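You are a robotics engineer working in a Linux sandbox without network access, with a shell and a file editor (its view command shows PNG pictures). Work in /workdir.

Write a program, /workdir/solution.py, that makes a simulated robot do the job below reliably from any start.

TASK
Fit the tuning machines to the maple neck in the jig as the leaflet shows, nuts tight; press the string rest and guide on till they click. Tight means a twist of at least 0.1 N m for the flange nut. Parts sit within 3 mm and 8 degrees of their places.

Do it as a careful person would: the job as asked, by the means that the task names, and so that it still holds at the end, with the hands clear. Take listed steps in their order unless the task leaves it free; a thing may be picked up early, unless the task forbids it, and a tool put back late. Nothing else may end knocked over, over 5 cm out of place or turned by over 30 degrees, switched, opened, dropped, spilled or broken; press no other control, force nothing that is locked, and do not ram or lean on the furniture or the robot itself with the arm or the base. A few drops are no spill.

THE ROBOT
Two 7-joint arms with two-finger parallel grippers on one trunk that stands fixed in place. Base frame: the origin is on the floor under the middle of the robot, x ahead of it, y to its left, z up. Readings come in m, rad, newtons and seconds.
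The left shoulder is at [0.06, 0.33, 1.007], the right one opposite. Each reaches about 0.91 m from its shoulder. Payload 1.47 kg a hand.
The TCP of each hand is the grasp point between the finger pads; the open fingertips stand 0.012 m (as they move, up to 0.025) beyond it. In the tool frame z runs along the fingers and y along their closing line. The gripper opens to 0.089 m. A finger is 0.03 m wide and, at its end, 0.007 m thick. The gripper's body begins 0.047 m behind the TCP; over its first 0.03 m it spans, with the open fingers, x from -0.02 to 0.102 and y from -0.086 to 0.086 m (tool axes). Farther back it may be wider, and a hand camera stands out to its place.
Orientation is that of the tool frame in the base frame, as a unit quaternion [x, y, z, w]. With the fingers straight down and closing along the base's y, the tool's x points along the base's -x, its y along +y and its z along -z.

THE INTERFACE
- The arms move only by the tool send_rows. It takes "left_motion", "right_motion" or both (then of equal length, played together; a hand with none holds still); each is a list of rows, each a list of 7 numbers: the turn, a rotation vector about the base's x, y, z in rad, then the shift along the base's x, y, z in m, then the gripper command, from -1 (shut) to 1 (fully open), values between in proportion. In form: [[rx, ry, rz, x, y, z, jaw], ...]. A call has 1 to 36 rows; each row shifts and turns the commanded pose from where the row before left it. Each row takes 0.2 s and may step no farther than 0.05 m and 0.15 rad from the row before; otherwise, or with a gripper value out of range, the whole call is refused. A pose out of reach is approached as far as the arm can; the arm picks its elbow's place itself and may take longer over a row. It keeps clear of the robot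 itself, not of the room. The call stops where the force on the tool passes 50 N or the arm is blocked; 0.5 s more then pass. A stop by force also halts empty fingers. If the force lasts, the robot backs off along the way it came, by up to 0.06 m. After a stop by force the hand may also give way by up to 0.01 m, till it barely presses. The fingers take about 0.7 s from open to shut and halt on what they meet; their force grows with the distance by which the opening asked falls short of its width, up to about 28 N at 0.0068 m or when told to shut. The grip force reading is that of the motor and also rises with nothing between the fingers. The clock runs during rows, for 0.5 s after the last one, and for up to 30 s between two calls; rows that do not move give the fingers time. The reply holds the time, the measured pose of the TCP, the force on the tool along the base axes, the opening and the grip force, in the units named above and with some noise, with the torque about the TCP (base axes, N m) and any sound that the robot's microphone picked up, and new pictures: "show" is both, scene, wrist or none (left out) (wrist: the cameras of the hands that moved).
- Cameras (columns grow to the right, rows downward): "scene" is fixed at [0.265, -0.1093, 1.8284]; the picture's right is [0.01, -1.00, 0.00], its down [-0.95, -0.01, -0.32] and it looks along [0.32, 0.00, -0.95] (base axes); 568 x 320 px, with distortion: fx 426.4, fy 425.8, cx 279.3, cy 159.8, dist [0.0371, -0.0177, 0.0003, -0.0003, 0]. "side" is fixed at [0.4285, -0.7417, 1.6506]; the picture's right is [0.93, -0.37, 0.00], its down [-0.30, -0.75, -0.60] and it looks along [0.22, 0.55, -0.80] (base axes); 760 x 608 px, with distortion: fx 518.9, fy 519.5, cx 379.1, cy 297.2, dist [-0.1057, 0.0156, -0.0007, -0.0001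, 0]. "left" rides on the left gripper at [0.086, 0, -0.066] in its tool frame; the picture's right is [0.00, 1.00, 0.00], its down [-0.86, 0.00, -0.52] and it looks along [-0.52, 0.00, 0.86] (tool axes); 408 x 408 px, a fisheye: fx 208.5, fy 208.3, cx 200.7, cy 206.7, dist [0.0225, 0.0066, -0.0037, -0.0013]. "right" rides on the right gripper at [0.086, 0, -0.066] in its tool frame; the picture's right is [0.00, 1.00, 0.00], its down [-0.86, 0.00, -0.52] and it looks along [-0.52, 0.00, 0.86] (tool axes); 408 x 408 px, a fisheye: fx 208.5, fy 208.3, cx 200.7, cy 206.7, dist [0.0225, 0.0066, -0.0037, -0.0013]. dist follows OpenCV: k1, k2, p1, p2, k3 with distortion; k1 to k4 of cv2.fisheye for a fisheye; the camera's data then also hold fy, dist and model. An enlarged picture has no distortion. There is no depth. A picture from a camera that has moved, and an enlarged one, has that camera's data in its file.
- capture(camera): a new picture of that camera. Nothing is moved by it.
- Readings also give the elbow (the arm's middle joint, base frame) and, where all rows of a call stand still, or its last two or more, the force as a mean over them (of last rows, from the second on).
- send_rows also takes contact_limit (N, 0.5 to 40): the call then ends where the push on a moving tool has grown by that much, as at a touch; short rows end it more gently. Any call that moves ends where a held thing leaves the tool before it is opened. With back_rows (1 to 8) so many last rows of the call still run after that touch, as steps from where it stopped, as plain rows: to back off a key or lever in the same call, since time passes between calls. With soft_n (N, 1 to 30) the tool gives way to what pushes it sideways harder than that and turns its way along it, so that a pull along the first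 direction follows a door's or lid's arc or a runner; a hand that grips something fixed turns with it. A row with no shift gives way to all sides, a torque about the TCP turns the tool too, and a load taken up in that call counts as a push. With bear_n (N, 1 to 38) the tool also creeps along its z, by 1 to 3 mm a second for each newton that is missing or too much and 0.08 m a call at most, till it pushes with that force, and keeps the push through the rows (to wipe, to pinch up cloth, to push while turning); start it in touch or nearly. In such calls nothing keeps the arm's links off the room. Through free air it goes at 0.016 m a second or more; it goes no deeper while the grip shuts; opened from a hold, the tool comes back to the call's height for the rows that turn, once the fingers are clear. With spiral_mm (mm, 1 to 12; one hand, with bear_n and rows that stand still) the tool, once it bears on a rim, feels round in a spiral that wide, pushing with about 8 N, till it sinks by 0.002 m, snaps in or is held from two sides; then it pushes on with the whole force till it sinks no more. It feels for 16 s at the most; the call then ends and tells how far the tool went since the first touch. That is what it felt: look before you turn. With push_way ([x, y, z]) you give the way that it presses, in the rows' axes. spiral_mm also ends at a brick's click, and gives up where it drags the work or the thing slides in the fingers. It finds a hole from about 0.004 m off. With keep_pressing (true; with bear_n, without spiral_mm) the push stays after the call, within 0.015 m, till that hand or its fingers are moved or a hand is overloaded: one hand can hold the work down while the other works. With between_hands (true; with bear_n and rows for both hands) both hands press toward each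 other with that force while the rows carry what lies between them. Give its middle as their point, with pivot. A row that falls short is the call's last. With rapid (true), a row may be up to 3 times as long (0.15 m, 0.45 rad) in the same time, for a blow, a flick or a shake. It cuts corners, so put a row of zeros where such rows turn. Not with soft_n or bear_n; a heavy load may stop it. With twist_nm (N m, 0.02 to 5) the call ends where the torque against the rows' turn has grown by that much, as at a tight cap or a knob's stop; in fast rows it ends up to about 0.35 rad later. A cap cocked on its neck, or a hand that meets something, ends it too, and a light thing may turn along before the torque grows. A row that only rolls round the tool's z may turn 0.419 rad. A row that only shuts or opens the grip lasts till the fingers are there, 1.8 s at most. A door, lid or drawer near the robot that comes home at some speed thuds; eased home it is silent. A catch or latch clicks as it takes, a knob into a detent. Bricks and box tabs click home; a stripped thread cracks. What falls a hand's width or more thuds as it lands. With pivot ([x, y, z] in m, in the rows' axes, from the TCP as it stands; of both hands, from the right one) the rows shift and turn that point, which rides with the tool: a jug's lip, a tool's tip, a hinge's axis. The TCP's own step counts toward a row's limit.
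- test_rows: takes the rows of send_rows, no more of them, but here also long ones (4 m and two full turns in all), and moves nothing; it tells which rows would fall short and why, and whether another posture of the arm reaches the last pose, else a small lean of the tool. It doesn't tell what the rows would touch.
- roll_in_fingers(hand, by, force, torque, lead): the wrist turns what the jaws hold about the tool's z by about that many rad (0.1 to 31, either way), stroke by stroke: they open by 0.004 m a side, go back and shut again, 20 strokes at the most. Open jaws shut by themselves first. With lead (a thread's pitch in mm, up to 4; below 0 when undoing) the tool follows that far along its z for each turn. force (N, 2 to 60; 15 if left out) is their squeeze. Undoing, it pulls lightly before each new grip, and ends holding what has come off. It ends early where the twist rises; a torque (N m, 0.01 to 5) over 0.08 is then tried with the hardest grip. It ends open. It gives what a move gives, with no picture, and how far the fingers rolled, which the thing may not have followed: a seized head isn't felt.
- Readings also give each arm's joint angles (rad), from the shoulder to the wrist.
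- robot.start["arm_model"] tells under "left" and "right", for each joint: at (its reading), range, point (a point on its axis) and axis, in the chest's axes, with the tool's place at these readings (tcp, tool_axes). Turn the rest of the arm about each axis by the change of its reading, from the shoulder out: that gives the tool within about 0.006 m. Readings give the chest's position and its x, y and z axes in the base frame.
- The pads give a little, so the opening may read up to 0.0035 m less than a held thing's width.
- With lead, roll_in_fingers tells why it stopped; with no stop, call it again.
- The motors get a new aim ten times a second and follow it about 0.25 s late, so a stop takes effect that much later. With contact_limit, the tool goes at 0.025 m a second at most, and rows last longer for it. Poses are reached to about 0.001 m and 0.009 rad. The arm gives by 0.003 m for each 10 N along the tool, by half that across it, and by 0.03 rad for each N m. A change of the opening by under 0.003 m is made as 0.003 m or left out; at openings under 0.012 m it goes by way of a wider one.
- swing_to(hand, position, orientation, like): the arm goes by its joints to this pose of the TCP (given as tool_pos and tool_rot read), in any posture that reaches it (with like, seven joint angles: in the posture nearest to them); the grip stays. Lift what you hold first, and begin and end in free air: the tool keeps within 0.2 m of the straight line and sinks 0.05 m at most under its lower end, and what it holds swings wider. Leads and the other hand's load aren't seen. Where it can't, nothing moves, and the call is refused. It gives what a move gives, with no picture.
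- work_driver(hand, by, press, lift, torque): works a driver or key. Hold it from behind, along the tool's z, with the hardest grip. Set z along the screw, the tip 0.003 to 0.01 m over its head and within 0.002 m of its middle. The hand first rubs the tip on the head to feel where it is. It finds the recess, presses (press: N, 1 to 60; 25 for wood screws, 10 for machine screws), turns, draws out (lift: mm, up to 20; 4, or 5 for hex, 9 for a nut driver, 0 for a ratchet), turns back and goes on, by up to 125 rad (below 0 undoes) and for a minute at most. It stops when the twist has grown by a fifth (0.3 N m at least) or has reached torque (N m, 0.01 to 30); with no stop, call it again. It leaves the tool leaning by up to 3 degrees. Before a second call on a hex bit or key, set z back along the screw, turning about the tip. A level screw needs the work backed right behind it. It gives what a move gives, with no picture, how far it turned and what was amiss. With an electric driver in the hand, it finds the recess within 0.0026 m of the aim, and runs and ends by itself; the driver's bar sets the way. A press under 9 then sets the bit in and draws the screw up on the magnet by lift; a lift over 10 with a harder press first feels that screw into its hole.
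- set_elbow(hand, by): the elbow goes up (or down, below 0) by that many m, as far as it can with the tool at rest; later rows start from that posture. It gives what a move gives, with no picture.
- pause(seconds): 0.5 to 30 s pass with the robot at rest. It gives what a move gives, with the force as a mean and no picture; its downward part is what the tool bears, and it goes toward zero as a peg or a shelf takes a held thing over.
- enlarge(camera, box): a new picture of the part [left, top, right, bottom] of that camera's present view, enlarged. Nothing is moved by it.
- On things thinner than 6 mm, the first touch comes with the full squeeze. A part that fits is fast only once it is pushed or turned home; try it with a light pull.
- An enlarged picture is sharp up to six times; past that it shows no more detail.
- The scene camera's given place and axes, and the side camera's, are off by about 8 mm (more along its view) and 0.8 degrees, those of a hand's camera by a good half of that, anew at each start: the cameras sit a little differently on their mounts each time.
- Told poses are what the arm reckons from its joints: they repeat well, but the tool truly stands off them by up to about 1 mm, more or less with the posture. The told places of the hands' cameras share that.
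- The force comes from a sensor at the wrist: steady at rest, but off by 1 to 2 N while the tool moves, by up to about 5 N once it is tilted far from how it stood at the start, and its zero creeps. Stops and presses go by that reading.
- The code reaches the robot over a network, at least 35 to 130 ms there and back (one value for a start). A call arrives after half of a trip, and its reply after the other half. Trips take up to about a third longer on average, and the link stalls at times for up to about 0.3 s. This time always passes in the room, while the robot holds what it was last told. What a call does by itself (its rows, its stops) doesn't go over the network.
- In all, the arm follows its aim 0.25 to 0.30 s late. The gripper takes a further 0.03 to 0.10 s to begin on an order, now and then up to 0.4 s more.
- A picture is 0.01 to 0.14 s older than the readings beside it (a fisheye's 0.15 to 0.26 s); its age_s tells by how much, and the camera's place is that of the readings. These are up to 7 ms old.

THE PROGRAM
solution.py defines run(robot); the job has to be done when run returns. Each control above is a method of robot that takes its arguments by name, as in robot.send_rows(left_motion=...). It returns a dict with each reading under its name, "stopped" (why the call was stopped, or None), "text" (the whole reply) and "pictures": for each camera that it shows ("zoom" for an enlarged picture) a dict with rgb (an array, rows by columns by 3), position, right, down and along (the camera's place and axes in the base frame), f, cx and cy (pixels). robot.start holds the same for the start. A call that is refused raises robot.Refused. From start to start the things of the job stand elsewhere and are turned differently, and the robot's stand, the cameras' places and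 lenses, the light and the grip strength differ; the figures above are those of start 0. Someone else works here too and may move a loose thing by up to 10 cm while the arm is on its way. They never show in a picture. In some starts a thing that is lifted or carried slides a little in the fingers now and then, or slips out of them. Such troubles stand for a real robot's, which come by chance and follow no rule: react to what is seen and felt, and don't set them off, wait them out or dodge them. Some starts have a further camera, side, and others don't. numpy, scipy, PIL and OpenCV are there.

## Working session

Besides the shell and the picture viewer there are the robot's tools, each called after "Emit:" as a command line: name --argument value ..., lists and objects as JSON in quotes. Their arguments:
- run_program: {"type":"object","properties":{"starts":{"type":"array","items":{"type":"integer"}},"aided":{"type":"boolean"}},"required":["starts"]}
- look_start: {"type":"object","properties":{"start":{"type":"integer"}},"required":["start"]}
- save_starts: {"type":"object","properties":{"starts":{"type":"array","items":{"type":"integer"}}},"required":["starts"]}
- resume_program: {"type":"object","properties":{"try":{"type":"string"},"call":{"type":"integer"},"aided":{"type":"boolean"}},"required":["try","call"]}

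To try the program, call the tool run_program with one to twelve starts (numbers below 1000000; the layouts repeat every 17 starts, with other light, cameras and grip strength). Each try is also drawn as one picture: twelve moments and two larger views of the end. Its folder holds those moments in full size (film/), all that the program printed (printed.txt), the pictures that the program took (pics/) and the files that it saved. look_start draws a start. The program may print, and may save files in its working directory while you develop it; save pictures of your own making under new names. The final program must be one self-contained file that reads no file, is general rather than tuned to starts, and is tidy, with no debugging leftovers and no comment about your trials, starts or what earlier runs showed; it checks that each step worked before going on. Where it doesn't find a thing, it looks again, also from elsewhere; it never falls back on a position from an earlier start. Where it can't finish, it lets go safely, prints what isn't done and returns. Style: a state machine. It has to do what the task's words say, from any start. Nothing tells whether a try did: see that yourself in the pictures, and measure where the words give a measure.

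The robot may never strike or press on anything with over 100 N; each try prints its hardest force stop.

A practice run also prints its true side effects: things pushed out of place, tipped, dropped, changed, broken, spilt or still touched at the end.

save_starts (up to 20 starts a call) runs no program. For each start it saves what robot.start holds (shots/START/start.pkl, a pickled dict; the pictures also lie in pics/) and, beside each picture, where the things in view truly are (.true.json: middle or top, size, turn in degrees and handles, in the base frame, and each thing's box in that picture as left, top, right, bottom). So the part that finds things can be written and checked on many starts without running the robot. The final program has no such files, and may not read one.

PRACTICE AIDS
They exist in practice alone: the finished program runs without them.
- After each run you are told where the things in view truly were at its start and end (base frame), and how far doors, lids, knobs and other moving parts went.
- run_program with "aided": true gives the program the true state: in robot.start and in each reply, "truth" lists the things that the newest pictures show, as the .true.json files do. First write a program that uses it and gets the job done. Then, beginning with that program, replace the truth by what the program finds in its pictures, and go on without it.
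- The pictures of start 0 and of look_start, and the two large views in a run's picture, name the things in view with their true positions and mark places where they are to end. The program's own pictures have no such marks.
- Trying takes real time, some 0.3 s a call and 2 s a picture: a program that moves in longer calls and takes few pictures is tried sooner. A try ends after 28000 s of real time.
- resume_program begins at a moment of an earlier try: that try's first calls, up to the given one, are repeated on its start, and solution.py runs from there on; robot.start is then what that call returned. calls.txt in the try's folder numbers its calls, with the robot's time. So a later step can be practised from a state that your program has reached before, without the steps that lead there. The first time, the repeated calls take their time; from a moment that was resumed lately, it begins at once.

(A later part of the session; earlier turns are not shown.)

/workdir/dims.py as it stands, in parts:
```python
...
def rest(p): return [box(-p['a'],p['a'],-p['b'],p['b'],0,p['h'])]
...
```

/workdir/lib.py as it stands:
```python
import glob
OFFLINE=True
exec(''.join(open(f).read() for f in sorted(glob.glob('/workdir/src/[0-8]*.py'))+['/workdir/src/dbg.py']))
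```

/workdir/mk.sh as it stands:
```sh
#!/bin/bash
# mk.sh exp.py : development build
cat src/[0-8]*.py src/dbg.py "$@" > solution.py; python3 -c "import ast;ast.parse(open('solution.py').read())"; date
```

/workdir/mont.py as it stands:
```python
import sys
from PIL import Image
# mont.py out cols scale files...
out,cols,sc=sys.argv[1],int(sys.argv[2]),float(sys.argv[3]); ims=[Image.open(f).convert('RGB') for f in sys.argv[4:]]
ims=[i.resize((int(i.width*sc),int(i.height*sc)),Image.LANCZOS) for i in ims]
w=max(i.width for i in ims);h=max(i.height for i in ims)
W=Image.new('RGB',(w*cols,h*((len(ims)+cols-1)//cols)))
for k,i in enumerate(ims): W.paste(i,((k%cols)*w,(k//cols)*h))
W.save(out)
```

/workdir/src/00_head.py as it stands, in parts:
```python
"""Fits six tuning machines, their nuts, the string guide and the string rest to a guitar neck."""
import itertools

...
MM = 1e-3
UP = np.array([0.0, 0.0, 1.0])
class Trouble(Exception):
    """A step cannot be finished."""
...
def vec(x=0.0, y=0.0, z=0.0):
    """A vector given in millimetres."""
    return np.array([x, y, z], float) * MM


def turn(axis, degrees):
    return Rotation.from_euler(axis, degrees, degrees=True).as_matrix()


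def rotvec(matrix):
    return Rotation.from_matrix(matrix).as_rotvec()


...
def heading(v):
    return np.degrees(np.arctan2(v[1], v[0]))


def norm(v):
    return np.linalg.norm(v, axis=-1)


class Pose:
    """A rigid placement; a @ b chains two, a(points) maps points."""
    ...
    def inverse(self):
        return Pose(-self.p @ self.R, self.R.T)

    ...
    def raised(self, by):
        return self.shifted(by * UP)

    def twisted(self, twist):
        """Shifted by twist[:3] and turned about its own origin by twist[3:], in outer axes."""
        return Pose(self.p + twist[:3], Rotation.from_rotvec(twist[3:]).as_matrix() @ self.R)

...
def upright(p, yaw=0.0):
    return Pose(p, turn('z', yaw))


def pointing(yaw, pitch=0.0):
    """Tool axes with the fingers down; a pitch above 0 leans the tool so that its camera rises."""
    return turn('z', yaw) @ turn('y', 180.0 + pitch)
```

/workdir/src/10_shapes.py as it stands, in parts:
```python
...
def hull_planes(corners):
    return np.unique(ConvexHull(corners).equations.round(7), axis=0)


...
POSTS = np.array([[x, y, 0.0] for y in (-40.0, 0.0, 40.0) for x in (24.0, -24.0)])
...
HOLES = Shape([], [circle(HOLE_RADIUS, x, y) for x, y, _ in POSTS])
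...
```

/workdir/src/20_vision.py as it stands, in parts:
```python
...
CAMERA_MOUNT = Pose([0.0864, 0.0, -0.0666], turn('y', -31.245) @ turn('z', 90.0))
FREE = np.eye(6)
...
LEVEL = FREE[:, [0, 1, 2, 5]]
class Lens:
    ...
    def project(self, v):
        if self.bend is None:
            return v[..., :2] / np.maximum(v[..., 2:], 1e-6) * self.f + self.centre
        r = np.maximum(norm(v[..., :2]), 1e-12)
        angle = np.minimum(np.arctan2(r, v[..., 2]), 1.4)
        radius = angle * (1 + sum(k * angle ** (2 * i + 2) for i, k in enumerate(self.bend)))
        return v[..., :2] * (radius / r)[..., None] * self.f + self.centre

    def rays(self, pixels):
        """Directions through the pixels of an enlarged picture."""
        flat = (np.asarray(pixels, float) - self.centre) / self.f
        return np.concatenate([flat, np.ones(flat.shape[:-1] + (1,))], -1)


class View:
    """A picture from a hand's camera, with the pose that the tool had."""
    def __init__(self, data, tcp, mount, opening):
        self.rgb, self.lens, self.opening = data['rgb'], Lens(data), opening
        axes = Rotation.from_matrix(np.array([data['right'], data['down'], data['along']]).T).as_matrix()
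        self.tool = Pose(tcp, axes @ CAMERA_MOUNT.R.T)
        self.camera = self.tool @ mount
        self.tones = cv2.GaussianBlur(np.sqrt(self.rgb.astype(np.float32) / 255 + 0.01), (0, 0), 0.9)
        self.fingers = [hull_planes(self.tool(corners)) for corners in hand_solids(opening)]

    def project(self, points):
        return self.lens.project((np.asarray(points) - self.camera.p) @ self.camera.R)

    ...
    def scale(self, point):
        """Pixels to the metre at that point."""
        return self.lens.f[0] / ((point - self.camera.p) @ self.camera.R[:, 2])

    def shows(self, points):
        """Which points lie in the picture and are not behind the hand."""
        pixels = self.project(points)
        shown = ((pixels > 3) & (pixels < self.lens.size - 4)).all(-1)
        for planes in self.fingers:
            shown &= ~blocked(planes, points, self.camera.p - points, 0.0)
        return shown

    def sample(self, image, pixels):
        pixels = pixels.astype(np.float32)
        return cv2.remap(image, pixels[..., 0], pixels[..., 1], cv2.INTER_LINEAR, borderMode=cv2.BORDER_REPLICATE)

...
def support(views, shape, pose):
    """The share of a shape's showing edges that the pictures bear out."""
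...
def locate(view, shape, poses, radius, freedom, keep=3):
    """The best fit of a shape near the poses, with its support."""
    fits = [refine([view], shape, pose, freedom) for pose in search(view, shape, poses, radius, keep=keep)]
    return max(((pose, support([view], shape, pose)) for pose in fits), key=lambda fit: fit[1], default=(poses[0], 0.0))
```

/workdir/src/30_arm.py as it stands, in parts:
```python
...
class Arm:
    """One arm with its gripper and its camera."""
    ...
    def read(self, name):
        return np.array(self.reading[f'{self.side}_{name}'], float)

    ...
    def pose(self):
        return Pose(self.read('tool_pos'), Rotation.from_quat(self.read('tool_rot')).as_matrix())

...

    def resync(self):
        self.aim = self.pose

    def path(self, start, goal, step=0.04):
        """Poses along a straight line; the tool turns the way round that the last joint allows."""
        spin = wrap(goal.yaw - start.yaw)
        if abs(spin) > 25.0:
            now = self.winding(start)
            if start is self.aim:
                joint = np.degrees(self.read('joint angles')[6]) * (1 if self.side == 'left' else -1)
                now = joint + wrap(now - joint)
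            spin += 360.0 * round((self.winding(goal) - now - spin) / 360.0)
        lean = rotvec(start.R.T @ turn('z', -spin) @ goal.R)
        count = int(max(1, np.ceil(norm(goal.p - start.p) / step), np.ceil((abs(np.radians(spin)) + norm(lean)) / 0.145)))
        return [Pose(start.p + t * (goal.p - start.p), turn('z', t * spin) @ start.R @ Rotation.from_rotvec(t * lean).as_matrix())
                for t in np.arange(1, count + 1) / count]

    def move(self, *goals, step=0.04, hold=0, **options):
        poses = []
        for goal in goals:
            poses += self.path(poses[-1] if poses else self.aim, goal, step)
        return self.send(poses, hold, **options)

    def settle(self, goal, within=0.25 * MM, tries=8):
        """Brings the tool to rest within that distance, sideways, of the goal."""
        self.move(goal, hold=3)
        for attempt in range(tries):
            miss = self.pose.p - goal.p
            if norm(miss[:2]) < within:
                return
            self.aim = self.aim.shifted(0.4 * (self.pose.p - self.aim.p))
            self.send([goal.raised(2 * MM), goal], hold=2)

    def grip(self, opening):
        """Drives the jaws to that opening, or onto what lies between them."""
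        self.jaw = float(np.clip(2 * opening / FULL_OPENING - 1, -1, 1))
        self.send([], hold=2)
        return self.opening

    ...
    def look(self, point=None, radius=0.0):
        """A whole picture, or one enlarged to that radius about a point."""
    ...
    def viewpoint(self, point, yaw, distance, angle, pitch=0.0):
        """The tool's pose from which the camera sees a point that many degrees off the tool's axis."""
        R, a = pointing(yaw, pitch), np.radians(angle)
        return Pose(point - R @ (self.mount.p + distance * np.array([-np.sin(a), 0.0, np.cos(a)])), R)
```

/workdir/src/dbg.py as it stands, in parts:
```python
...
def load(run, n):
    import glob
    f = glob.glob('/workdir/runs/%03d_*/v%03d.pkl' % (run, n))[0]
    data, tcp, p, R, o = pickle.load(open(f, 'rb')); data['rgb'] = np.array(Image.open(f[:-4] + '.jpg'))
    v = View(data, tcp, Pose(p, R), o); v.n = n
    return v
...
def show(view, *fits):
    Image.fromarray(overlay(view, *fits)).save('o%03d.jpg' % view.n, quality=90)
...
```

```bash
cd /workdir; ls runs/016_start5/ runs/015_start5/pics; python3 -c "
exec(open('lib.py').read())
import glob
for r in (13,16):
  for f in sorted(glob.glob('runs/%03d*/v*.pkl'%r))[-3:]:
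    v=load(r,int(f[-7:-4])); print(f,v.rgb.shape,v.lens.f,v.lens.centre,v.tool)
"; python3 mont.py /tmp/m.jpg 2 1 runs/016_start5/v011.jpg runs/016_start5/v001.jpg
```

```text
runs/015_start5/pics:
108_left.json
108_left.png
109_right.json
109_right.png
118_right.json
118_right.png
121_right.json
121_right.png
123_zoom.json
123_zoom.png
124_scene.json
124_scene.png

runs/016_start5/:
calls.txt
film
film.png
o001.jpg
o002.jpg
o003.jpg
o004.jpg
o005.jpg
o006.jpg
o007.jpg
o008.jpg
o009.jpg
o010.jpg
pics
printed.txt
solution.py
v001.jpg
v001.pkl
v002.jpg
v002.pkl
v003.jpg
v003.pkl
v004.jpg
v004.pkl
v005.jpg
v005.pkl
v006.jpg
v006.pkl
v007.jpg
v007.pkl
v008.jpg
v008.pkl
v009.jpg
v009.pkl
v010.jpg
v010.pkl
v011.jpg
v011.pkl
runs/013_start5/v011.pkl (408, 408, 3) [828.8 828.8] [151.3 189.6] <[522.8, 131.1, 846.7] yaw 50.2 tilt 179.9>
runs/013_start5/v012.pkl (408, 408, 3) [705. 705.] [148.4  62.1] <[545.4, 49.3, 824.1] yaw 95.1 tilt 179.9>
runs/013_start5/v013.pkl (408, 408, 3) [498.3 498.3] [205.9 117. ] <[568.0, -44.8, 873.7] yaw 90.1 tilt 179.8>
runs/016_start5/v009.pkl (408, 408, 3) [497.5 497.5] [209.4 501.2] <[570.1, -64.9, 935.9] yaw -90.4 tilt 179.6>
runs/016_start5/v010.pkl (408, 408, 3) [497.5 497.5] [209.4 501.2] <[570.1, -64.9, 935.9] yaw -90.4 tilt 179.6>
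runs/016_start5/v011.pkl (408, 408, 3) [344.3 344.3] [200.3 385.5] <[560.8, -434.5, 890.0] yaw 90.2 tilt 179.8>
```

View /tmp/m.jpg

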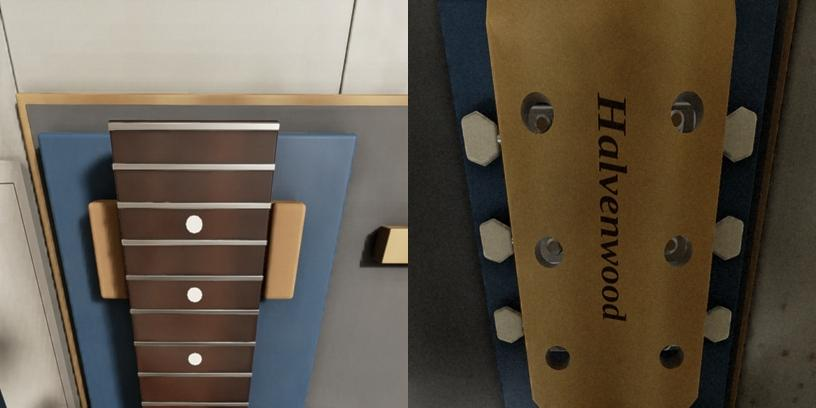

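```bash
cd /workdir; cat > src/25_find.py <<'EOF'
# ---------------------------------------------------------------- finding things

def plan_view(view, frame, xs, ys):
    """The picture as seen from straight above, on a grid in a level frame, and where it is valid."""
    points = frame(np.stack(np.meshgrid(xs, ys, 0.0, indexing='ij'), -1)[:, :, 0])
    valid = view.shows(points.reshape(-1, 3)).reshape(points.shape[:2])
    return view.sample(view.rgb, view.project(points)).astype(np.float32), valid


def find_headstock(view, heights):
    """The place where six dark spots on maple best match the holes, and how well they do."""
    step = 1.5 * MM
    xs, ys = np.arange(0.2, 0.9, step), np.arange(-0.35, 0.45, step)
    best = 0.0, None
    for z in heights:
        rgb, valid = plan_view(view, Pose(z * UP), xs, ys)
        around = cv2.morphologyEx(cv2.GaussianBlur(rgb, (0, 0), 1.0), cv2.MORPH_CLOSE, np.ones((11, 11)))
        maple = valid & (around[..., 0] > 1.3 * around[..., 2]) & (around[..., 0] > 40)
        spots = maple * (1 - cv2.GaussianBlur(rgb[..., 0], (0, 0), 1.5) / (around[..., 0] + 1))
        for yaw in range(-45, 46, 3):
            shifts = np.round(POSTS @ turn('z', yaw).T * MM / step).astype(int)[:, :2]
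            match = np.min([np.roll(spots, -shift, (0, 1)) for shift in shifts], 0)
            i, j = np.unravel_index(match.argmax(), match.shape)
            if match[i, j] > best[0]:
                best = match[i, j], upright([xs[i], ys[j], z], yaw)
    return best


def fit_holes(view, guess, radius):
    """The headstock's pose in one picture, and its support."""
    trials = [guess.raised(z * MM) @ upright(vec(), yaw) for z in (-12, -6, 0, 6, 12) for yaw in (-3, 0, 3)]
    return locate(view, HOLES, trials, radius, FREE)


def fit_mount(sightings, mount, neck):
    """The camera's true place on its hand, and the neck's pose, from sightings of the holes."""
    def misses(x):
        holes = neck.twisted(LEVEL @ x[6:])(POSTS * MM)
        return np.concatenate([(view.lens.project((view.tool @ mount.twisted(x[:6])).inverse()(holes))
                                - view.project(seen(POSTS * MM))).ravel() / view.scale(seen.p) / (0.2 * MM)
                               for view, seen in sightings] + [x[:3] / (6 * MM), x[3:6] / 0.01])

    fit = least_squares(misses, np.zeros(10), x_scale=1e-3, loss='soft_l1')
    return mount.twisted(fit.x[:6]), neck.twisted(LEVEL @ fit.x[6:]), np.sqrt(np.mean(fit.fun ** 2)) * 0.2 * MM


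EOF
cat > t1.py <<'EOF'
exec(open('lib.py').read())
for i in range(17):
    d=pickle.load(open(f'shots/{i}/start.pkl','rb'))
    import json
    t=[t for f in glob.glob(f'shots/{i}/pics/*.true.json') for t in json.load(open(f))['things'] if t['name']=='neck kit board'][0]
    tr=np.array(t['centre'])+[-.078,.1,.025]
    out=[]
    for s in('left','right'):
        v=View(d['pictures'][s],np.array(d[s+'_tool_pos']),CAMERA_MOUNT,0.089)
        t0=time.time(); m,p=find_headstock(v,np.arange(0.72,0.86,0.02)); out.append('%.2f %s %.0f %.1fs'%(m,((p.p-tr)*1e3).round(),p.yaw,time.time()-t0))
    print(i,out)
EOF
python3 t1.py
```

```text
0 ['0.48 [ 5. -1. -5.] 0 5.7s', '0.44 [ 9. -2. -5.] 0 6.2s']
1 ['0.52 [-2. -8. -5.] 0 6.8s', '0.39 [ 10.   4. -25.] 0 8.9s']
2 ['0.36 [10. -8. -5.] 0 6.7s', '0.50 [  8.   3. -25.] 0 6.8s']
3 ['0.60 [ 6. -7. -5.] 0 6.9s', '0.33 [-6.  2. -5.] -3 6.6s']
4 ['0.56 [-1. -1. -5.] 0 7.0s', '0.62 [-1.  0. -5.] 0 6.6s']
5 ['0.59 [ 0. -4. -5.] 0 7.4s', '0.58 [-1. 11. -5.] 0 6.0s']
6 ['0.52 [ 4. -3. -5.] 0 5.5s', '0.38 [ 5. -2. -5.] 0 6.0s']
7 ['0.50 [ 1. -2. -5.] 0 6.1s', '0.54 [ 7.  4. -5.] 0 5.6s']
8 ['0.38 [ 3. -1. -5.] 0 5.7s', '0.31 [-2.  1. -5.] -3 5.7s']
9 ['0.49 [ 5. -1. -5.] 0 5.4s', '0.48 [-2.  3. -5.] 0 5.8s']
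10 ['0.45 [  3. -17.  -5.] 0 5.5s', '0.62 [-3.  3. -5.] 0 5.1s']
11 ['0.62 [ 3.  5. -5.] 0 5.0s', '0.39 [-3.  2. -5.] 0 5.0s']
12 ['0.66 [ 2. -3. -5.] 0 5.2s', '0.43 [ 3.  2. -5.] 0 4.9s']
13 ['0.48 [  5. -10.  -5.] 0 4.9s', '0.44 [ 3.  4. -5.] 0 6.4s']
14 ['0.64 [ 0. -8. -5.] 0 6.3s', '0.44 [-4.  5. -5.] 0 6.7s']
15 ['0.52 [ 2. -1. -5.] 0 6.2s', '0.34 [10.  2. -5.] 0 6.0s']
16 ['0.57 [ 1. -0. -5.] 0 5.8s', '0.39 [-0. -6. -5.] 0 5.8s']
```

```bash
cd /workdir; python3 - <<'EOF'
import re
s=open('src/25_find.py').read()
s=s.replace('''    points = frame(np.stack(np.meshgrid(xs, ys, 0.0, indexing='ij'), -1)[:, :, 0])
    valid = view.shows(points.reshape(-1, 3)).reshape(points.shape[:2])
    return view.sample(view.rgb, view.project(points)).astype(np.float32), valid
''','''    pixels = view.project(frame(np.stack(np.meshgrid(xs, ys, 0.0, indexing='ij'), -1)[:, :, 0]))
    return view.sample(view.rgb, pixels).astype(np.float32), view.lens.covers(pixels)
''')
open('src/25_find.py','w').write(s)
s=open('src/20_vision.py').read()
s=s.replace('''    def rays(self, pixels):''','''    def covers(self, pixels):
        return ((pixels > 3) & (pixels < self.size - 4)).all(-1)

    def rays(self, pixels):''')
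s=s.replace('''        pixels = self.project(points)
        shown = ((pixels > 3) & (pixels < self.lens.size - 4)).all(-1)
        for planes in self.fingers:''','''        shown = self.lens.covers(self.project(points))
        for planes in self.screens:''')
s=s.replace("self.fingers = [hull","self.screens = [hull")
s=s.replace('''"""Which points lie in the picture and are not behind the hand."""''','''"""Which points lie in the picture and are not behind the hand or another screen."""''')
s=s.replace('''    def shows(self, points):''','''    def behind(self, *things):
        """The same view, minding that these placed shapes hide what lies behind them."""
        view = copy.copy(self)
        view.screens = self.screens + [hull_planes(pose(solid)) for shape, pose in things for solid in shape.solids]
        return view

    def shows(self, points):''')
open('src/20_vision.py','w').write(s)
s=open('src/00_head.py').read()
s=s.replace("import itertools","import copy\nimport itertools")
open('src/00_head.py','w').write(s)
s=open('src/30_arm.py').read()
a=s.index("    def resync(self):"); b=s.index("    def path(self")
s=s[:a]+'''    def trim(self):
        """At rest in free air: draws the reckoned aim toward where the tool really stands."""
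        miss = np.r_[self.pose.p - self.aim.p, rotvec(self.pose.R @ self.aim.R.T)]
        self.aim = self.aim.twisted(miss * (1.0 if norm(miss[:3]) > 1.5 * MM or norm(miss[3:]) > 0.025 else 0.4))

'''+s[b:]
a=s.index("    def settle(self"); b=s.index("    def grip(self")
s=s[:a]+'''    def go(self, *goals, step=0.04):
        """Moves through free air and comes to rest."""
        if self.move(*goals, step=step, hold=4):
            raise Trouble(f'the {self.side} arm was stopped on its way: {self.reading["stopped"]}')
        self.trim()

    def settle(self, goal, within=0.4 * MM, tries=3):
        """Brings the tool to rest within that distance, sideways, of the goal."""
        self.go(goal)
        for _ in range(tries):
            miss = self.pose.p - goal.p
            if norm(miss[:2]) < within and abs(miss[2]) < 2 * within:
                return
            self.go(goal.raised(2 * MM), goal)

'''+s[b:]
open('src/30_arm.py','w').write(s)
EOF
cat > g1.py <<'EOF'
def run(robot):
    L,R=Arm(robot,'left'),Arm(robot,'right')
    v=View(robot.start['pictures']['left'],L.read('tool_pos'),L.mount,L.opening)
    m,neck=find_headstock(v,np.arange(0.72,0.86,0.03)); print(m,neck)
    def park(a): 
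        s=1 if a is L else -1
        a.go(Pose([*a.aim.p[:2],max(a.aim.p[2],0.98)],a.aim.R),Pose([0.40,0.40*s,1.02],pointing(180+10*s)))
    park(R)
    for a in (L,R):
        mid=heading(neck.p-a.shoulder)+180
        S=[]; seen=neck
        for i,(dy,dist,ang) in enumerate(((0,0.20,10),(0,0.17,30),(60,0.13,10),(120,0.17,30),(-60,0.17,30),(-120,0.13,10))):
            a.go(a.viewpoint(neck.p,mid+dy,dist,ang))
            v=a.look(neck.p,0.08 if i==0 else 0.065)
            t0=time.time()
            if i==0: m,seen=find_headstock(v,neck.p[2]+np.arange(-0.03,0.031,0.01)); print(m,seen)
            seen,s=fit_holes(v,upright(neck.p if i else seen.p,neck.yaw if i else seen.yaw),(12 if i else 4)*MM); show(v,(HOLES,seen)); print(v.n,seen,round(s,2),round(time.time()-t0,1))
            S.append((v,seen))
            a.mount,neck,rms=fit_mount(S,CAMERA_MOUNT,upright(seen.p,seen.yaw))
        print(a.side,(a.mount.p-CAMERA_MOUNT.p)*1e3,np.degrees(rotvec(a.mount.R@CAMERA_MOUNT.R.T)),neck,neck.yaw,rms*1e3,a.reading['clock'])
        jig=neck@Pose(vec(133,0,-11))
        if a is L:
            for p,d,ang,r in ((jig.p,0.17,5,0.085),(jig(vec(-55,235,-15)),0.30,5,0.22),(jig(vec(-55,160,-15)),0.22,10,0.17),(jig(vec(-55,300,-15)),0.22,10,0.17)):
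                a.go(a.viewpoint(p,heading(p-a.shoulder)+180,d,ang)); v=a.look(p,r); print(v.n)
        else:
            for p,d,ang,r in ((jig(vec(0,-500,10)),0.17,5,0.08),(neck(vec(0,-500,11)),0.17,5,0.08),(jig(vec(-60,-250,0)),0.3,5,0.25)):
                a.go(a.viewpoint(p,heading(p-a.shoulder)+180,d,ang)); v=a.look(p,r); print(v.n)
        park(a)
    print(a.reading['clock'])
EOF
./mk.sh g1.py
```

```text
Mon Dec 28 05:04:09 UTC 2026
```

Emit:
run_program --starts '[17,18,19,23,24,26]'

```text
start 17: the program ran to its end; ended at 80 s after 41 calls; force stops 0; side effects: red guitar is still touched; picture: runs/030_start17/film.png
truly, at the start (base frame, m): tuning machine middle [0.752, 0.276, 0.781], turned -84.0 degrees; tuning machine middle [0.752, 0.205, 0.781], turned -98.0 degrees; tuning machine middle [0.752, 0.139, 0.781], turned -87.0 degrees; tuning machine middle [0.669, 0.271, 0.781], turned -165.0 degrees; tuning machine middle [0.682, 0.189, 0.781], turned -81.0 degrees; tuning machine middle [0.666, 0.127, 0.781], turned 145.0 degrees; maple neck middle [0.587, -0.273, 0.784], turned -90.0 degrees; flange nut middle [0.613, 0.29, 0.763], turned -90.0 degrees; flange nut middle [0.613, 0.244, 0.763], turned -73.0 degrees; flange nut middle [0.613, 0.198, 0.763], turned -56.0 degrees; flange nut middle [0.567, 0.27, 0.763], turned -39.0 degrees; flange nut middle [0.554, 0.227, 0.763], turned 79.0 degrees; flange nut middle [0.587, 0.153, 0.763], turned -38.0 degrees; bone string rest middle [0.531, 0.172, 0.762], turned 152.0 degrees; string guide middle [0.596, 0.111, 0.765], turned -173.0 degrees; neck kit board middle [0.665, -0.14, 0.76], turned -90.0 degrees
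truly, at the end (base frame, m): tuning machine middle [0.752, 0.276, 0.781], turned -84.0 degrees; tuning machine middle [0.752, 0.205, 0.781], turned -98.0 degrees; tuning machine middle [0.752, 0.139, 0.781], turned -87.0 degrees; tuning machine middle [0.669, 0.271, 0.781], turned -165.0 degrees; tuning machine middle [0.682, 0.189, 0.781], turned -81.0 degrees; tuning machine middle [0.666, 0.127, 0.781], turned 145.0 degrees; maple neck middle [0.587, -0.273, 0.784], turned -90.0 degrees; flange nut middle [0.613, 0.29, 0.763], turned -90.0 degrees; flange nut middle [0.613, 0.244, 0.763], turned -73.0 degrees; flange nut middle [0.613, 0.198, 0.763], turned -56.0 degrees; flange nut middle [0.567, 0.27, 0.763], turned -39.0 degrees; flange nut middle [0.554, 0.227, 0.763], turned 79.0 degrees; flange nut middle [0.587, 0.153, 0.763], turned -38.0 degrees; bone string rest middle [0.531, 0.172, 0.762], turned 152.0 degrees; string guide middle [0.596, 0.111, 0.765], turned -173.0 degrees; neck jig middle [0.72, -0.27, 0.776], turned -90.0 degrees
0.38936108 <[584.0, -42.5, 780.0] yaw 0.0 tilt 0.0>
0.7740757 <[588.5, -42.5, 780.0] yaw 0.0 tilt 0.0>
2 <[588.9, -43.8, 788.3] yaw 0.0 tilt 1.5> 0.67 1.9
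3 <[587.3, -43.4, 788.5] yaw 0.0 tilt 0.2> 0.72 0.2
4 <[589.7, -41.0, 788.9] yaw 0.1 tilt 0.5> 0.68 0.2
5 <[586.2, -40.1, 789.2] yaw 0.1 tilt 0.2> 0.73 0.1
6 <[586.1, -39.8, 789.6] yaw -0.0 tilt 0.1> 0.74 0.1
7 <[586.2, -40.1, 788.6] yaw -0.1 tilt 0.7> 0.68 0.2
left [-3.2476 -1.8708 -0.5347] [-0.1004 -0.3513  0.1932] <[586.3, -39.9, 789.3] yaw -0.2 tilt 0.0> -0.15087268048090152 0.1077370499430776 30.5
8
9
10
11
0.80471957 <[590.0, -42.5, 779.3] yaw 0.0 tilt 0.0>
12 <[591.3, -41.9, 785.7] yaw -0.2 tilt 1.4> 0.72 0.6
13 <[590.0, -41.7, 786.0] yaw -0.2 tilt 0.3> 0.77 0.2
14 <[589.2, -38.4, 786.1] yaw -0.4 tilt 0.3> 0.79 0.2
15 <[587.1, -41.0, 785.6] yaw -0.4 tilt 0.1> 0.83 0.1
16 <[587.4, -40.6, 783.2] yaw -0.3 tilt 0.3> 0.82 0.2
17 <[587.1, -41.0, 784.0] yaw -0.3 tilt 0.2> 0.78 0.1
right [-2.6965 -2.2917  1.0263] [ 0.2128 -0.0861 -0.077 ] <[587.3, -40.7, 784.9] yaw -0.2 tilt 0.0> -0.212968665455449 0.10961083544460354 67.3
18
19
20
79.7

start 18: the program ran to its end; ended at 77 s after 41 calls; force stops 0; side effects: red guitar is still touched; picture: runs/030_start18/film.png
truly, at the start (base frame, m): tuning machine middle [0.412, 0.19, 0.781], turned -19.0 degrees; tuning machine middle [0.561, 0.222, 0.781], turned 150.0 degrees; tuning machine middle [0.564, 0.291, 0.781], turned -6.0 degrees; tuning machine middle [0.482, 0.254, 0.781], turned -94.0 degrees; tuning machine middle [0.479, 0.215, 0.781], turned 87.0 degrees; tuning machine middle [0.488, 0.092, 0.781], turned 27.0 degrees; maple neck middle [0.387, -0.273, 0.784], turned -90.0 degrees; flange nut middle [0.514, 0.328, 0.758], turned 52.0 degrees; flange nut middle [0.5, 0.157, 0.763], turned -139.0 degrees; flange nut middle [0.42, 0.14, 0.763], turned 13.0 degrees; flange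 nut middle [0.4, 0.283, 0.763], turned 82.0 degrees; flange nut middle [0.351, 0.245, 0.763], turned -124.0 degrees; flange nut middle [0.343, 0.181, 0.763], turned 176.0 degrees; bone string rest middle [0.333, 0.129, 0.762], turned 174.0 degrees; string guide middle [0.387, 0.132, 0.765], turned -90.0 degrees; neck kit board middle [0.465, -0.14, 0.76], turned -90.0 degrees
truly, at the end (base frame, m): tuning machine middle [0.412, 0.19, 0.781], turned -19.0 degrees; tuning machine middle [0.561, 0.222, 0.781], turned 150.0 degrees; tuning machine middle [0.564, 0.291, 0.781], turned -6.0 degrees; tuning machine middle [0.482, 0.254, 0.781], turned -94.0 degrees; tuning machine middle [0.479, 0.215, 0.781], turned 87.0 degrees; tuning machine middle [0.488, 0.092, 0.781], turned 27.0 degrees; maple neck middle [0.387, -0.273, 0.784], turned -90.0 degrees; flange nut middle [0.514, 0.328, 0.758], turned 52.0 degrees; flange nut middle [0.5, 0.157, 0.763], turned -139.0 degrees; flange nut middle [0.42, 0.14, 0.763], turned 13.0 degrees; flange nut middle [0.4, 0.283, 0.763], turned 82.0 degrees; flange nut middle [0.351, 0.245, 0.763], turned -124.0 degrees; flange nut middle [0.343, 0.181, 0.763], turned 176.0 degrees; bone string rest middle [0.333, 0.129, 0.762], turned 174.0 degrees; string guide middle [0.387, 0.132, 0.765], turned -90.0 degrees; neck jig middle [0.52, -0.27, 0.776], turned -90.0 degrees
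0.6120796 <[384.5, -51.5, 780.0] yaw 0.0 tilt 0.0>
0.7601504 <[390.5, -41.0, 790.0] yaw 0.0 tilt 0.0>
2 <[391.3, -40.6, 789.6] yaw -0.0 tilt 0.9> 0.69 0.6
3 <[391.1, -39.5, 790.1] yaw -0.2 tilt 0.2> 0.76 0.2
4 <[389.0, -36.4, 790.3] yaw -0.2 tilt 0.6> 0.64 0.1
5 <[386.9, -40.3, 789.5] yaw -0.2 tilt 0.2> 0.75 0.2
6 <[387.3, -40.1, 788.4] yaw -0.2 tilt 0.2> 0.76 0.1
7 <[387.2, -40.0, 788.4] yaw -0.2 tilt 0.6> 0.69 0.1
left [-2.2941  3.3069  1.194 ] [ 0.1729 -0.2243 -0.0195] <[387.2, -40.1, 788.8] yaw -0.1 tilt 0.0> -0.11194578112197462 0.07683756389776332 29.3
8
9
10
11
0.79290205 <[386.0, -35.0, 778.8] yaw 0.0 tilt 0.0>
12 <[386.4, -35.5, 779.3] yaw 0.1 tilt 1.2> 0.69 0.6
13 <[385.9, -35.8, 779.9] yaw 0.1 tilt 0.2> 0.74 0.2
14 <[382.6, -38.3, 779.6] yaw -0.4 tilt 0.1> 0.72 0.1
15 <[386.5, -40.8, 779.8] yaw -0.4 tilt 0.2> 0.79 0.2
16 <[386.7, -40.0, 781.0] yaw -0.0 tilt 0.4> 0.76 0.2
17 <[387.0, -40.1, 786.5] yaw 0.1 tilt 0.1> 0.74 0.2
right [-3.0166  3.344  -4.5656] [-0.1084  0.0877  0.0671] <[386.9, -40.1, 784.3] yaw 0.0 tilt 0.0> 0.015270856009308886 0.12570562261062546 65.3
18
19
20
77.1

start 19: the program ran to its end; ended at 70 s after 41 calls; force stops 0; side effects: none; picture: runs/030_start19/film.png
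truly, at the start (base frame, m): tuning machine middle [0.552, 0.377, 0.781], turned -84.0 degrees; tuning machine middle [0.553, 0.326, 0.781], turned 3.0 degrees; tuning machine middle [0.552, 0.24, 0.781], turned -87.0 degrees; tuning machine middle [0.478, 0.361, 0.781], turned 22.0 degrees; tuning machine middle [0.491, 0.257, 0.781], turned 23.0 degrees; tuning machine middle [0.508, 0.185, 0.781], turned 108.0 degrees; maple neck middle [0.387, -0.173, 0.784], turned -90.0 degrees; flange nut middle [0.363, 0.414, 0.763], turned -3.0 degrees; flange nut middle [0.413, 0.344, 0.763], turned -73.0 degrees; flange nut middle [0.413, 0.298, 0.763], turned -56.0 degrees; flange nut middle [0.367, 0.37, 0.763], turned -39.0 degrees; flange nut middle [0.367, 0.324, 0.763], turned -22.0 degrees; flange nut middle [0.348, 0.265, 0.763], turned -25.0 degrees; bone string rest middle [0.417, 0.225, 0.762], turned 36.0 degrees; string guide middle [0.555, 0.19, 0.765], turned 4.0 degrees; parcel middle [0.642, 0.52, 0.785], turned -90.0 degrees
truly, at the end (base frame, m): tuning machine middle [0.552, 0.377, 0.781], turned -84.0 degrees; tuning machine middle [0.553, 0.326, 0.781], turned 3.0 degrees; tuning machine middle [0.552, 0.24, 0.781], turned -87.0 degrees; tuning machine middle [0.478, 0.361, 0.781], turned 22.0 degrees; tuning machine middle [0.491, 0.257, 0.781], turned 23.0 degrees; tuning machine middle [0.508, 0.185, 0.781], turned 108.0 degrees; maple neck middle [0.387, -0.173, 0.784], turned -90.0 degrees; flange nut middle [0.363, 0.414, 0.763], turned -3.0 degrees; flange nut middle [0.413, 0.344, 0.763], turned -73.0 degrees; flange nut middle [0.413, 0.298, 0.763], turned -56.0 degrees; flange nut middle [0.367, 0.37, 0.763], turned -39.0 degrees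; flange nut middle [0.367, 0.324, 0.763], turned -22.0 degrees; flange nut middle [0.348, 0.265, 0.763], turned -25.0 degrees; bone string rest middle [0.417, 0.225, 0.762], turned 36.0 degrees; string guide middle [0.555, 0.19, 0.765], turned 4.0 degrees; neck leaflet middle [0.679, -0.265, 0.893], turned -90.0 degrees
0.18257439 <[537.5, 209.5, 750.0] yaw 3.0 tilt 0.0>
0.22155035 <[581.0, 232.0, 750.0] yaw 0.0 tilt 0.0>
2 <[584.2, 235.4, 759.1] yaw 2.1 tilt 5.4> 0.32 1.8
3 <[579.0, 242.0, 757.0] yaw 5.4 tilt 3.8> 0.36 0.1
4 <[570.4, 236.6, 774.4] yaw -0.4 tilt 2.7> 0.32 0.2
5 <[573.9, 236.6, 775.6] yaw 1.9 tilt 4.3> 0.3 0.1
6 <[587.2, 227.9, 779.9] yaw -3.4 tilt 2.9> 0.25 0.1
7 <[578.3, 235.4, 843.4] yaw -2.3 tilt 2.8> 0.34 0.1
left [  -1.5867   11.2644 -208.1468] [ 3.6706 -1.5098  3.7225] <[580.4, 235.5, 975.3] yaw -1.0 tilt 0.0> -1.0490502967816724 2.422727394349585 31.9
8
9
10
11
0.10252988 <[611.0, 260.5, 955.3] yaw 0.0 tilt 0.0>
12 <[612.0, 259.7, 940.7] yaw -2.4 tilt 1.9> 0.25 0.6
13 <[595.6, 263.1, 951.3] yaw -5.9 tilt 4.6> 0.34 0.2
14 <[601.4, 266.9, 956.1] yaw -4.9 tilt 3.8> 0.32 0.2
15 <[555.1, 320.8, 958.3] yaw -8.2 tilt 3.5> 0.36 0.1
16 <[602.9, 237.8, 955.0] yaw -8.3 tilt 5.1> 0.35 0.1
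17 <[563.5, 185.5, 948.6] yaw -6.4 tilt 0.0> 0.0 0.0
right [-190.0755  -18.213    46.7562] [ 6.22   -1.0111 -4.2755] <[416.5, 178.5, 908.0] yaw -3.7 tilt 0.0> -3.714614367130352 4.438411582377141 56.7
18
19
20
70.4

start 23: the program ran to its end; ended at 83 s after 41 calls; force stops 0; side effects: none; picture: runs/030_start23/film.png
truly, at the start (base frame, m): tuning machine middle [0.735, 0.366, 0.781], turned -35.0 degrees; tuning machine middle [0.704, 0.304, 0.781], turned -48.0 degrees; tuning machine middle [0.732, 0.253, 0.781], turned -88.0 degrees; tuning machine middle [0.632, 0.354, 0.781], turned -94.0 degrees; tuning machine middle [0.622, 0.281, 0.781], turned 30.0 degrees; tuning machine middle [0.734, 0.182, 0.781], turned -80.0 degrees; maple neck middle [0.537, -0.173, 0.784], turned -90.0 degrees; flange nut middle [0.473, 0.282, 0.759], turned 43.0 degrees; flange nut middle [0.563, 0.344, 0.763], turned -73.0 degrees; flange nut middle [0.569, 0.26, 0.763], turned -30.0 degrees; flange nut middle [0.517, 0.37, 0.763], turned -39.0 degrees; flange nut middle [0.517, 0.324, 0.763], turned -22.0 degrees; flange nut middle [0.517, 0.242, 0.763], turned -35.0 degrees; bone string rest middle [0.54, 0.188, 0.765], turned -90.0 degrees; string guide middle [0.653, 0.219, 0.765], turned 74.0 degrees; neck kit board middle [0.615, -0.04, 0.76], turned -90.0 degrees
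truly, at the end (base frame, m): tuning machine middle [0.735, 0.366, 0.781], turned -35.0 degrees; tuning machine middle [0.704, 0.304, 0.781], turned -48.0 degrees; tuning machine middle [0.732, 0.253, 0.781], turned -88.0 degrees; tuning machine middle [0.632, 0.354, 0.781], turned -94.0 degrees; tuning machine middle [0.622, 0.281, 0.781], turned 30.0 degrees; tuning machine middle [0.734, 0.182, 0.781], turned -80.0 degrees; maple neck middle [0.537, -0.173, 0.784], turned -90.0 degrees; flange nut middle [0.473, 0.282, 0.759], turned 43.0 degrees; flange nut middle [0.563, 0.344, 0.763], turned -73.0 degrees; flange nut middle [0.569, 0.26, 0.763], turned -30.0 degrees; flange nut middle [0.517, 0.37, 0.763], turned -39.0 degrees; flange nut middle [0.517, 0.324, 0.763], turned -22.0 degrees; flange nut middle [0.517, 0.242, 0.763], turned -35.0 degrees; bone string rest middle [0.54, 0.188, 0.765], turned -90.0 degrees; string guide middle [0.653, 0.219, 0.765], turned 74.0 degrees; neck jig middle [0.67, -0.17, 0.776], turned -90.0 degrees
0.3666802 <[533.0, 62.5, 780.0] yaw 0.0 tilt 0.0>
0.77457047 <[537.5, 56.5, 780.0] yaw 0.0 tilt 0.0>
2 <[538.0, 57.1, 781.7] yaw 0.1 tilt 1.8> 0.58 1.9
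3 <[536.8, 58.4, 782.7] yaw -0.1 tilt 0.2> 0.7 0.1
4 <[538.1, 59.3, 781.2] yaw 0.1 tilt 0.5> 0.65 0.2
5 <[536.7, 59.4, 780.6] yaw 0.1 tilt 0.4> 0.66 0.2
6 <[536.7, 59.9, 781.4] yaw -0.0 tilt 0.1> 0.77 0.2
7 <[536.7, 59.6, 780.9] yaw -0.1 tilt 0.5> 0.67 0.1
left [-2.3178 -0.751   4.5753] [ 0.2877 -0.0068  0.0989] <[536.9, 59.8, 777.5] yaw -0.1 tilt 0.0> -0.1019268129659423 0.13213991272725567 31.5
8
9
10
11
0.79916555 <[533.0, 53.5, 777.5] yaw 0.0 tilt 0.0>
12 <[533.6, 52.6, 778.9] yaw 0.2 tilt 0.6> 0.72 0.5
13 <[533.2, 52.7, 779.5] yaw 0.1 tilt 0.3> 0.79 0.2
14 <[540.9, 53.8, 779.0] yaw 0.0 tilt 0.2> 0.79 0.2
15 <[537.0, 59.3, 779.5] yaw 0.0 tilt 0.2> 0.83 0.2
16 <[536.8, 59.6, 779.5] yaw -0.2 tilt 0.3> 0.79 0.1
17 <[537.2, 59.6, 778.3] yaw -0.2 tilt 0.3> 0.76 0.2
right [ 5.5589 -2.6597 -2.1644] [0.1293 0.4246 0.3557] <[536.9, 59.7, 781.2] yaw -0.2 tilt 0.0> -0.22471131448706672 0.12282405474637348 69.5
18
19
20
82.7

start 24: the program ran to its end; ended at 82 s after 41 calls; force stops 0; side effects: none; picture: runs/030_start24/film.png
truly, at the start (base frame, m): tuning machine middle [0.652, 0.276, 0.781], turned -84.0 degrees; tuning machine middle [0.675, 0.231, 0.781], turned -110.0 degrees; tuning machine middle [0.652, 0.14, 0.781], turned -87.0 degrees; tuning machine middle [0.585, 0.255, 0.781], turned 173.0 degrees; tuning machine middle [0.61, 0.19, 0.781], turned 103.0 degrees; tuning machine middle [0.55, 0.079, 0.781], turned -68.0 degrees; maple neck middle [0.487, -0.273, 0.784], turned -90.0 degrees; flange nut middle [0.519, 0.311, 0.763], turned 86.0 degrees; flange nut middle [0.548, 0.209, 0.763], turned -176.0 degrees; flange nut middle [0.513, 0.198, 0.763], turned -56.0 degrees; flange nut middle [0.467, 0.27, 0.763], turned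 -39.0 degrees; flange nut middle [0.467, 0.224, 0.763], turned -22.0 degrees; flange nut middle [0.467, 0.178, 0.763], turned -5.0 degrees; bone string rest middle [0.694, 0.091, 0.762], turned 35.0 degrees; string guide middle [0.487, 0.11, 0.765], turned 111.0 degrees; neck kit board middle [0.565, -0.14, 0.76], turned -90.0 degrees
truly, at the end (base frame, m): tuning machine middle [0.652, 0.276, 0.781], turned -84.0 degrees; tuning machine middle [0.675, 0.231, 0.781], turned -110.0 degrees; tuning machine middle [0.652, 0.14, 0.781], turned -87.0 degrees; tuning machine middle [0.585, 0.255, 0.781], turned 173.0 degrees; tuning machine middle [0.61, 0.19, 0.781], turned 103.0 degrees; tuning machine middle [0.55, 0.079, 0.781], turned -68.0 degrees; maple neck middle [0.487, -0.273, 0.784], turned -90.0 degrees; flange nut middle [0.519, 0.311, 0.763], turned 86.0 degrees; flange nut middle [0.548, 0.209, 0.763], turned -176.0 degrees; flange nut middle [0.513, 0.198, 0.763], turned -56.0 degrees; flange nut middle [0.467, 0.27, 0.763], turned -39.0 degrees; flange nut middle [0.467, 0.224, 0.763], turned -22.0 degrees; flange nut middle [0.467, 0.178, 0.763], turned -5.0 degrees; bone string rest middle [0.694, 0.091, 0.762], turned 35.0 degrees; string guide middle [0.487, 0.11, 0.765], turned 111.0 degrees; neck jig middle [0.62, -0.27, 0.776], turned -90.0 degrees
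0.45663214 <[483.5, -45.5, 780.0] yaw 0.0 tilt 0.0>
0.7930744 <[488.0, -45.5, 780.0] yaw 0.0 tilt 0.0>
2 <[488.6, -45.8, 786.4] yaw -0.5 tilt 0.8> 0.78 0.6
3 <[488.3, -45.2, 786.6] yaw -0.5 tilt 0.1> 0.82 0.2
4 <[491.4, -41.9, 786.3] yaw 0.0 tilt 0.3> 0.78 0.1
5 <[486.4, -40.9, 786.3] yaw 0.0 tilt 0.2> 0.81 0.2
6 <[486.6, -41.1, 786.1] yaw 0.1 tilt 0.1> 0.86 0.1
7 <[486.6, -41.2, 785.2] yaw 0.1 tilt 0.4> 0.79 0.2
left [-4.53   -2.2513  5.3711] [ 0.0412 -0.0605 -0.4609] <[486.5, -41.1, 780.9] yaw 0.0 tilt 0.0> 0.00933267207912536 0.07622914637036216 31.1
8
9
10
11
0.78072196 <[485.0, -39.5, 780.9] yaw 0.0 tilt 0.0>
12 <[486.5, -39.4, 788.0] yaw 0.3 tilt 0.1> 0.85 0.6
13 <[486.9, -39.7, 788.3] yaw 0.3 tilt 0.4> 0.87 0.1
14 <[485.7, -38.6, 788.0] yaw -0.2 tilt 0.0> 0.88 0.2
15 <[486.5, -40.7, 788.1] yaw -0.2 tilt 0.2> 0.91 0.1
16 <[486.4, -40.2, 789.6] yaw -0.2 tilt 0.3> 0.88 0.1
17 <[486.7, -40.1, 792.4] yaw -0.1 tilt 0.4> 0.87 0.2
right [-1.9654  1.0642 -6.6856] [0.0055 0.4648 0.4346] <[486.6, -40.3, 794.4] yaw -0.2 tilt 0.0> -0.172355191037866 0.08393224228362295 68.9
18
19
20
81.7

start 26: the program ran to its end; ended at 80 s after 41 calls; force stops 0; side effects: none; picture: runs/030_start26/film.png
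truly, at the start (base frame, m): tuning machine middle [0.689, 0.322, 0.781], turned -8.0 degrees; tuning machine middle [0.725, 0.255, 0.781], turned -56.0 degrees; tuning machine middle [0.702, 0.189, 0.781], turned -87.0 degrees; tuning machine middle [0.632, 0.304, 0.781], turned -94.0 degrees; tuning machine middle [0.626, 0.242, 0.781], turned 10.0 degrees; tuning machine middle [0.758, 0.136, 0.781], turned -76.0 degrees; maple neck middle [0.537, -0.223, 0.784], turned -90.0 degrees; flange nut middle [0.474, 0.298, 0.759], turned -86.0 degrees; flange nut middle [0.551, 0.322, 0.763], turned -101.0 degrees; flange nut middle [0.563, 0.248, 0.763], turned -56.0 degrees; flange nut middle [0.587, 0.199, 0.763], turned 62.0 degrees; flange nut middle [0.517, 0.274, 0.763], turned -22.0 degrees; flange nut middle [0.5, 0.195, 0.763], turned 28.0 degrees; bone string rest middle [0.54, 0.138, 0.765], turned -90.0 degrees; string guide middle [0.632, 0.116, 0.765], turned -63.0 degrees; neck kit board middle [0.615, -0.09, 0.76], turned -90.0 degrees
truly, at the end (base frame, m): tuning machine middle [0.689, 0.322, 0.781], turned -8.0 degrees; tuning machine middle [0.725, 0.255, 0.781], turned -56.0 degrees; tuning machine middle [0.702, 0.189, 0.781], turned -87.0 degrees; tuning machine middle [0.632, 0.304, 0.781], turned -94.0 degrees; tuning machine middle [0.626, 0.242, 0.781], turned 10.0 degrees; tuning machine middle [0.758, 0.136, 0.781], turned -76.0 degrees; maple neck middle [0.537, -0.223, 0.784], turned -90.0 degrees; flange nut middle [0.474, 0.298, 0.759], turned -86.0 degrees; flange nut middle [0.551, 0.322, 0.763], turned -101.0 degrees; flange nut middle [0.563, 0.248, 0.763], turned -56.0 degrees; flange nut middle [0.587, 0.199, 0.763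], turned 62.0 degrees; flange nut middle [0.517, 0.274, 0.763], turned -22.0 degrees; flange nut middle [0.5, 0.195, 0.763], turned 28.0 degrees; bone string rest middle [0.54, 0.138, 0.765], turned -90.0 degrees; string guide middle [0.632, 0.116, 0.765], turned -63.0 degrees; neck jig middle [0.67, -0.22, 0.776], turned -90.0 degrees
0.42309332 <[545.0, 2.5, 780.0] yaw 0.0 tilt 0.0>
0.7223964 <[539.0, 10.0, 790.0] yaw 3.0 tilt 0.0>
2 <[538.3, 11.2, 787.6] yaw 0.4 tilt 1.2> 0.66 1.9
3 <[537.2, 11.0, 788.6] yaw 0.5 tilt 0.2> 0.74 0.1
4 <[538.2, 11.5, 787.7] yaw 0.2 tilt 0.7> 0.68 0.2
5 <[537.7, 10.2, 788.0] yaw 0.2 tilt 0.6> 0.7 0.1
6 <[538.1, 10.9, 789.8] yaw -0.2 tilt 0.6> 0.78 0.2
7 <[537.6, 11.0, 790.9] yaw -0.2 tilt 0.7> 0.69 0.2
left [-1.4773  1.117  -7.5421] [0.0661 0.417  0.5365] <[538.0, 10.8, 795.2] yaw -0.1 tilt 0.0> -0.0562586810520429 0.1606822786690728 30.7
8
9
10
11
0.81094146 <[537.5, 14.5, 785.2] yaw 0.0 tilt 0.0>
12 <[538.6, 15.3, 789.0] yaw -0.2 tilt 1.3> 0.66 0.7
13 <[537.6, 15.6, 789.6] yaw -0.2 tilt 0.2> 0.72 0.1
14 <[532.9, 14.1, 789.2] yaw -0.2 tilt 0.1> 0.73 0.1
15 <[537.0, 9.5, 789.5] yaw -0.2 tilt 0.4> 0.78 0.1
16 <[536.8, 9.7, 790.1] yaw -0.1 tilt 0.6> 0.74 0.2
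17 <[537.3, 9.8, 789.4] yaw -0.1 tilt 0.4> 0.72 0.2
right [-5.3812  3.866  -0.2563] [0.1059 0.2536 0.0147] <[537.1, 9.9, 789.5] yaw -0.2 tilt 0.0> -0.2033222177331453 0.13786365650222282 67.7
18
19
20
80.3
```

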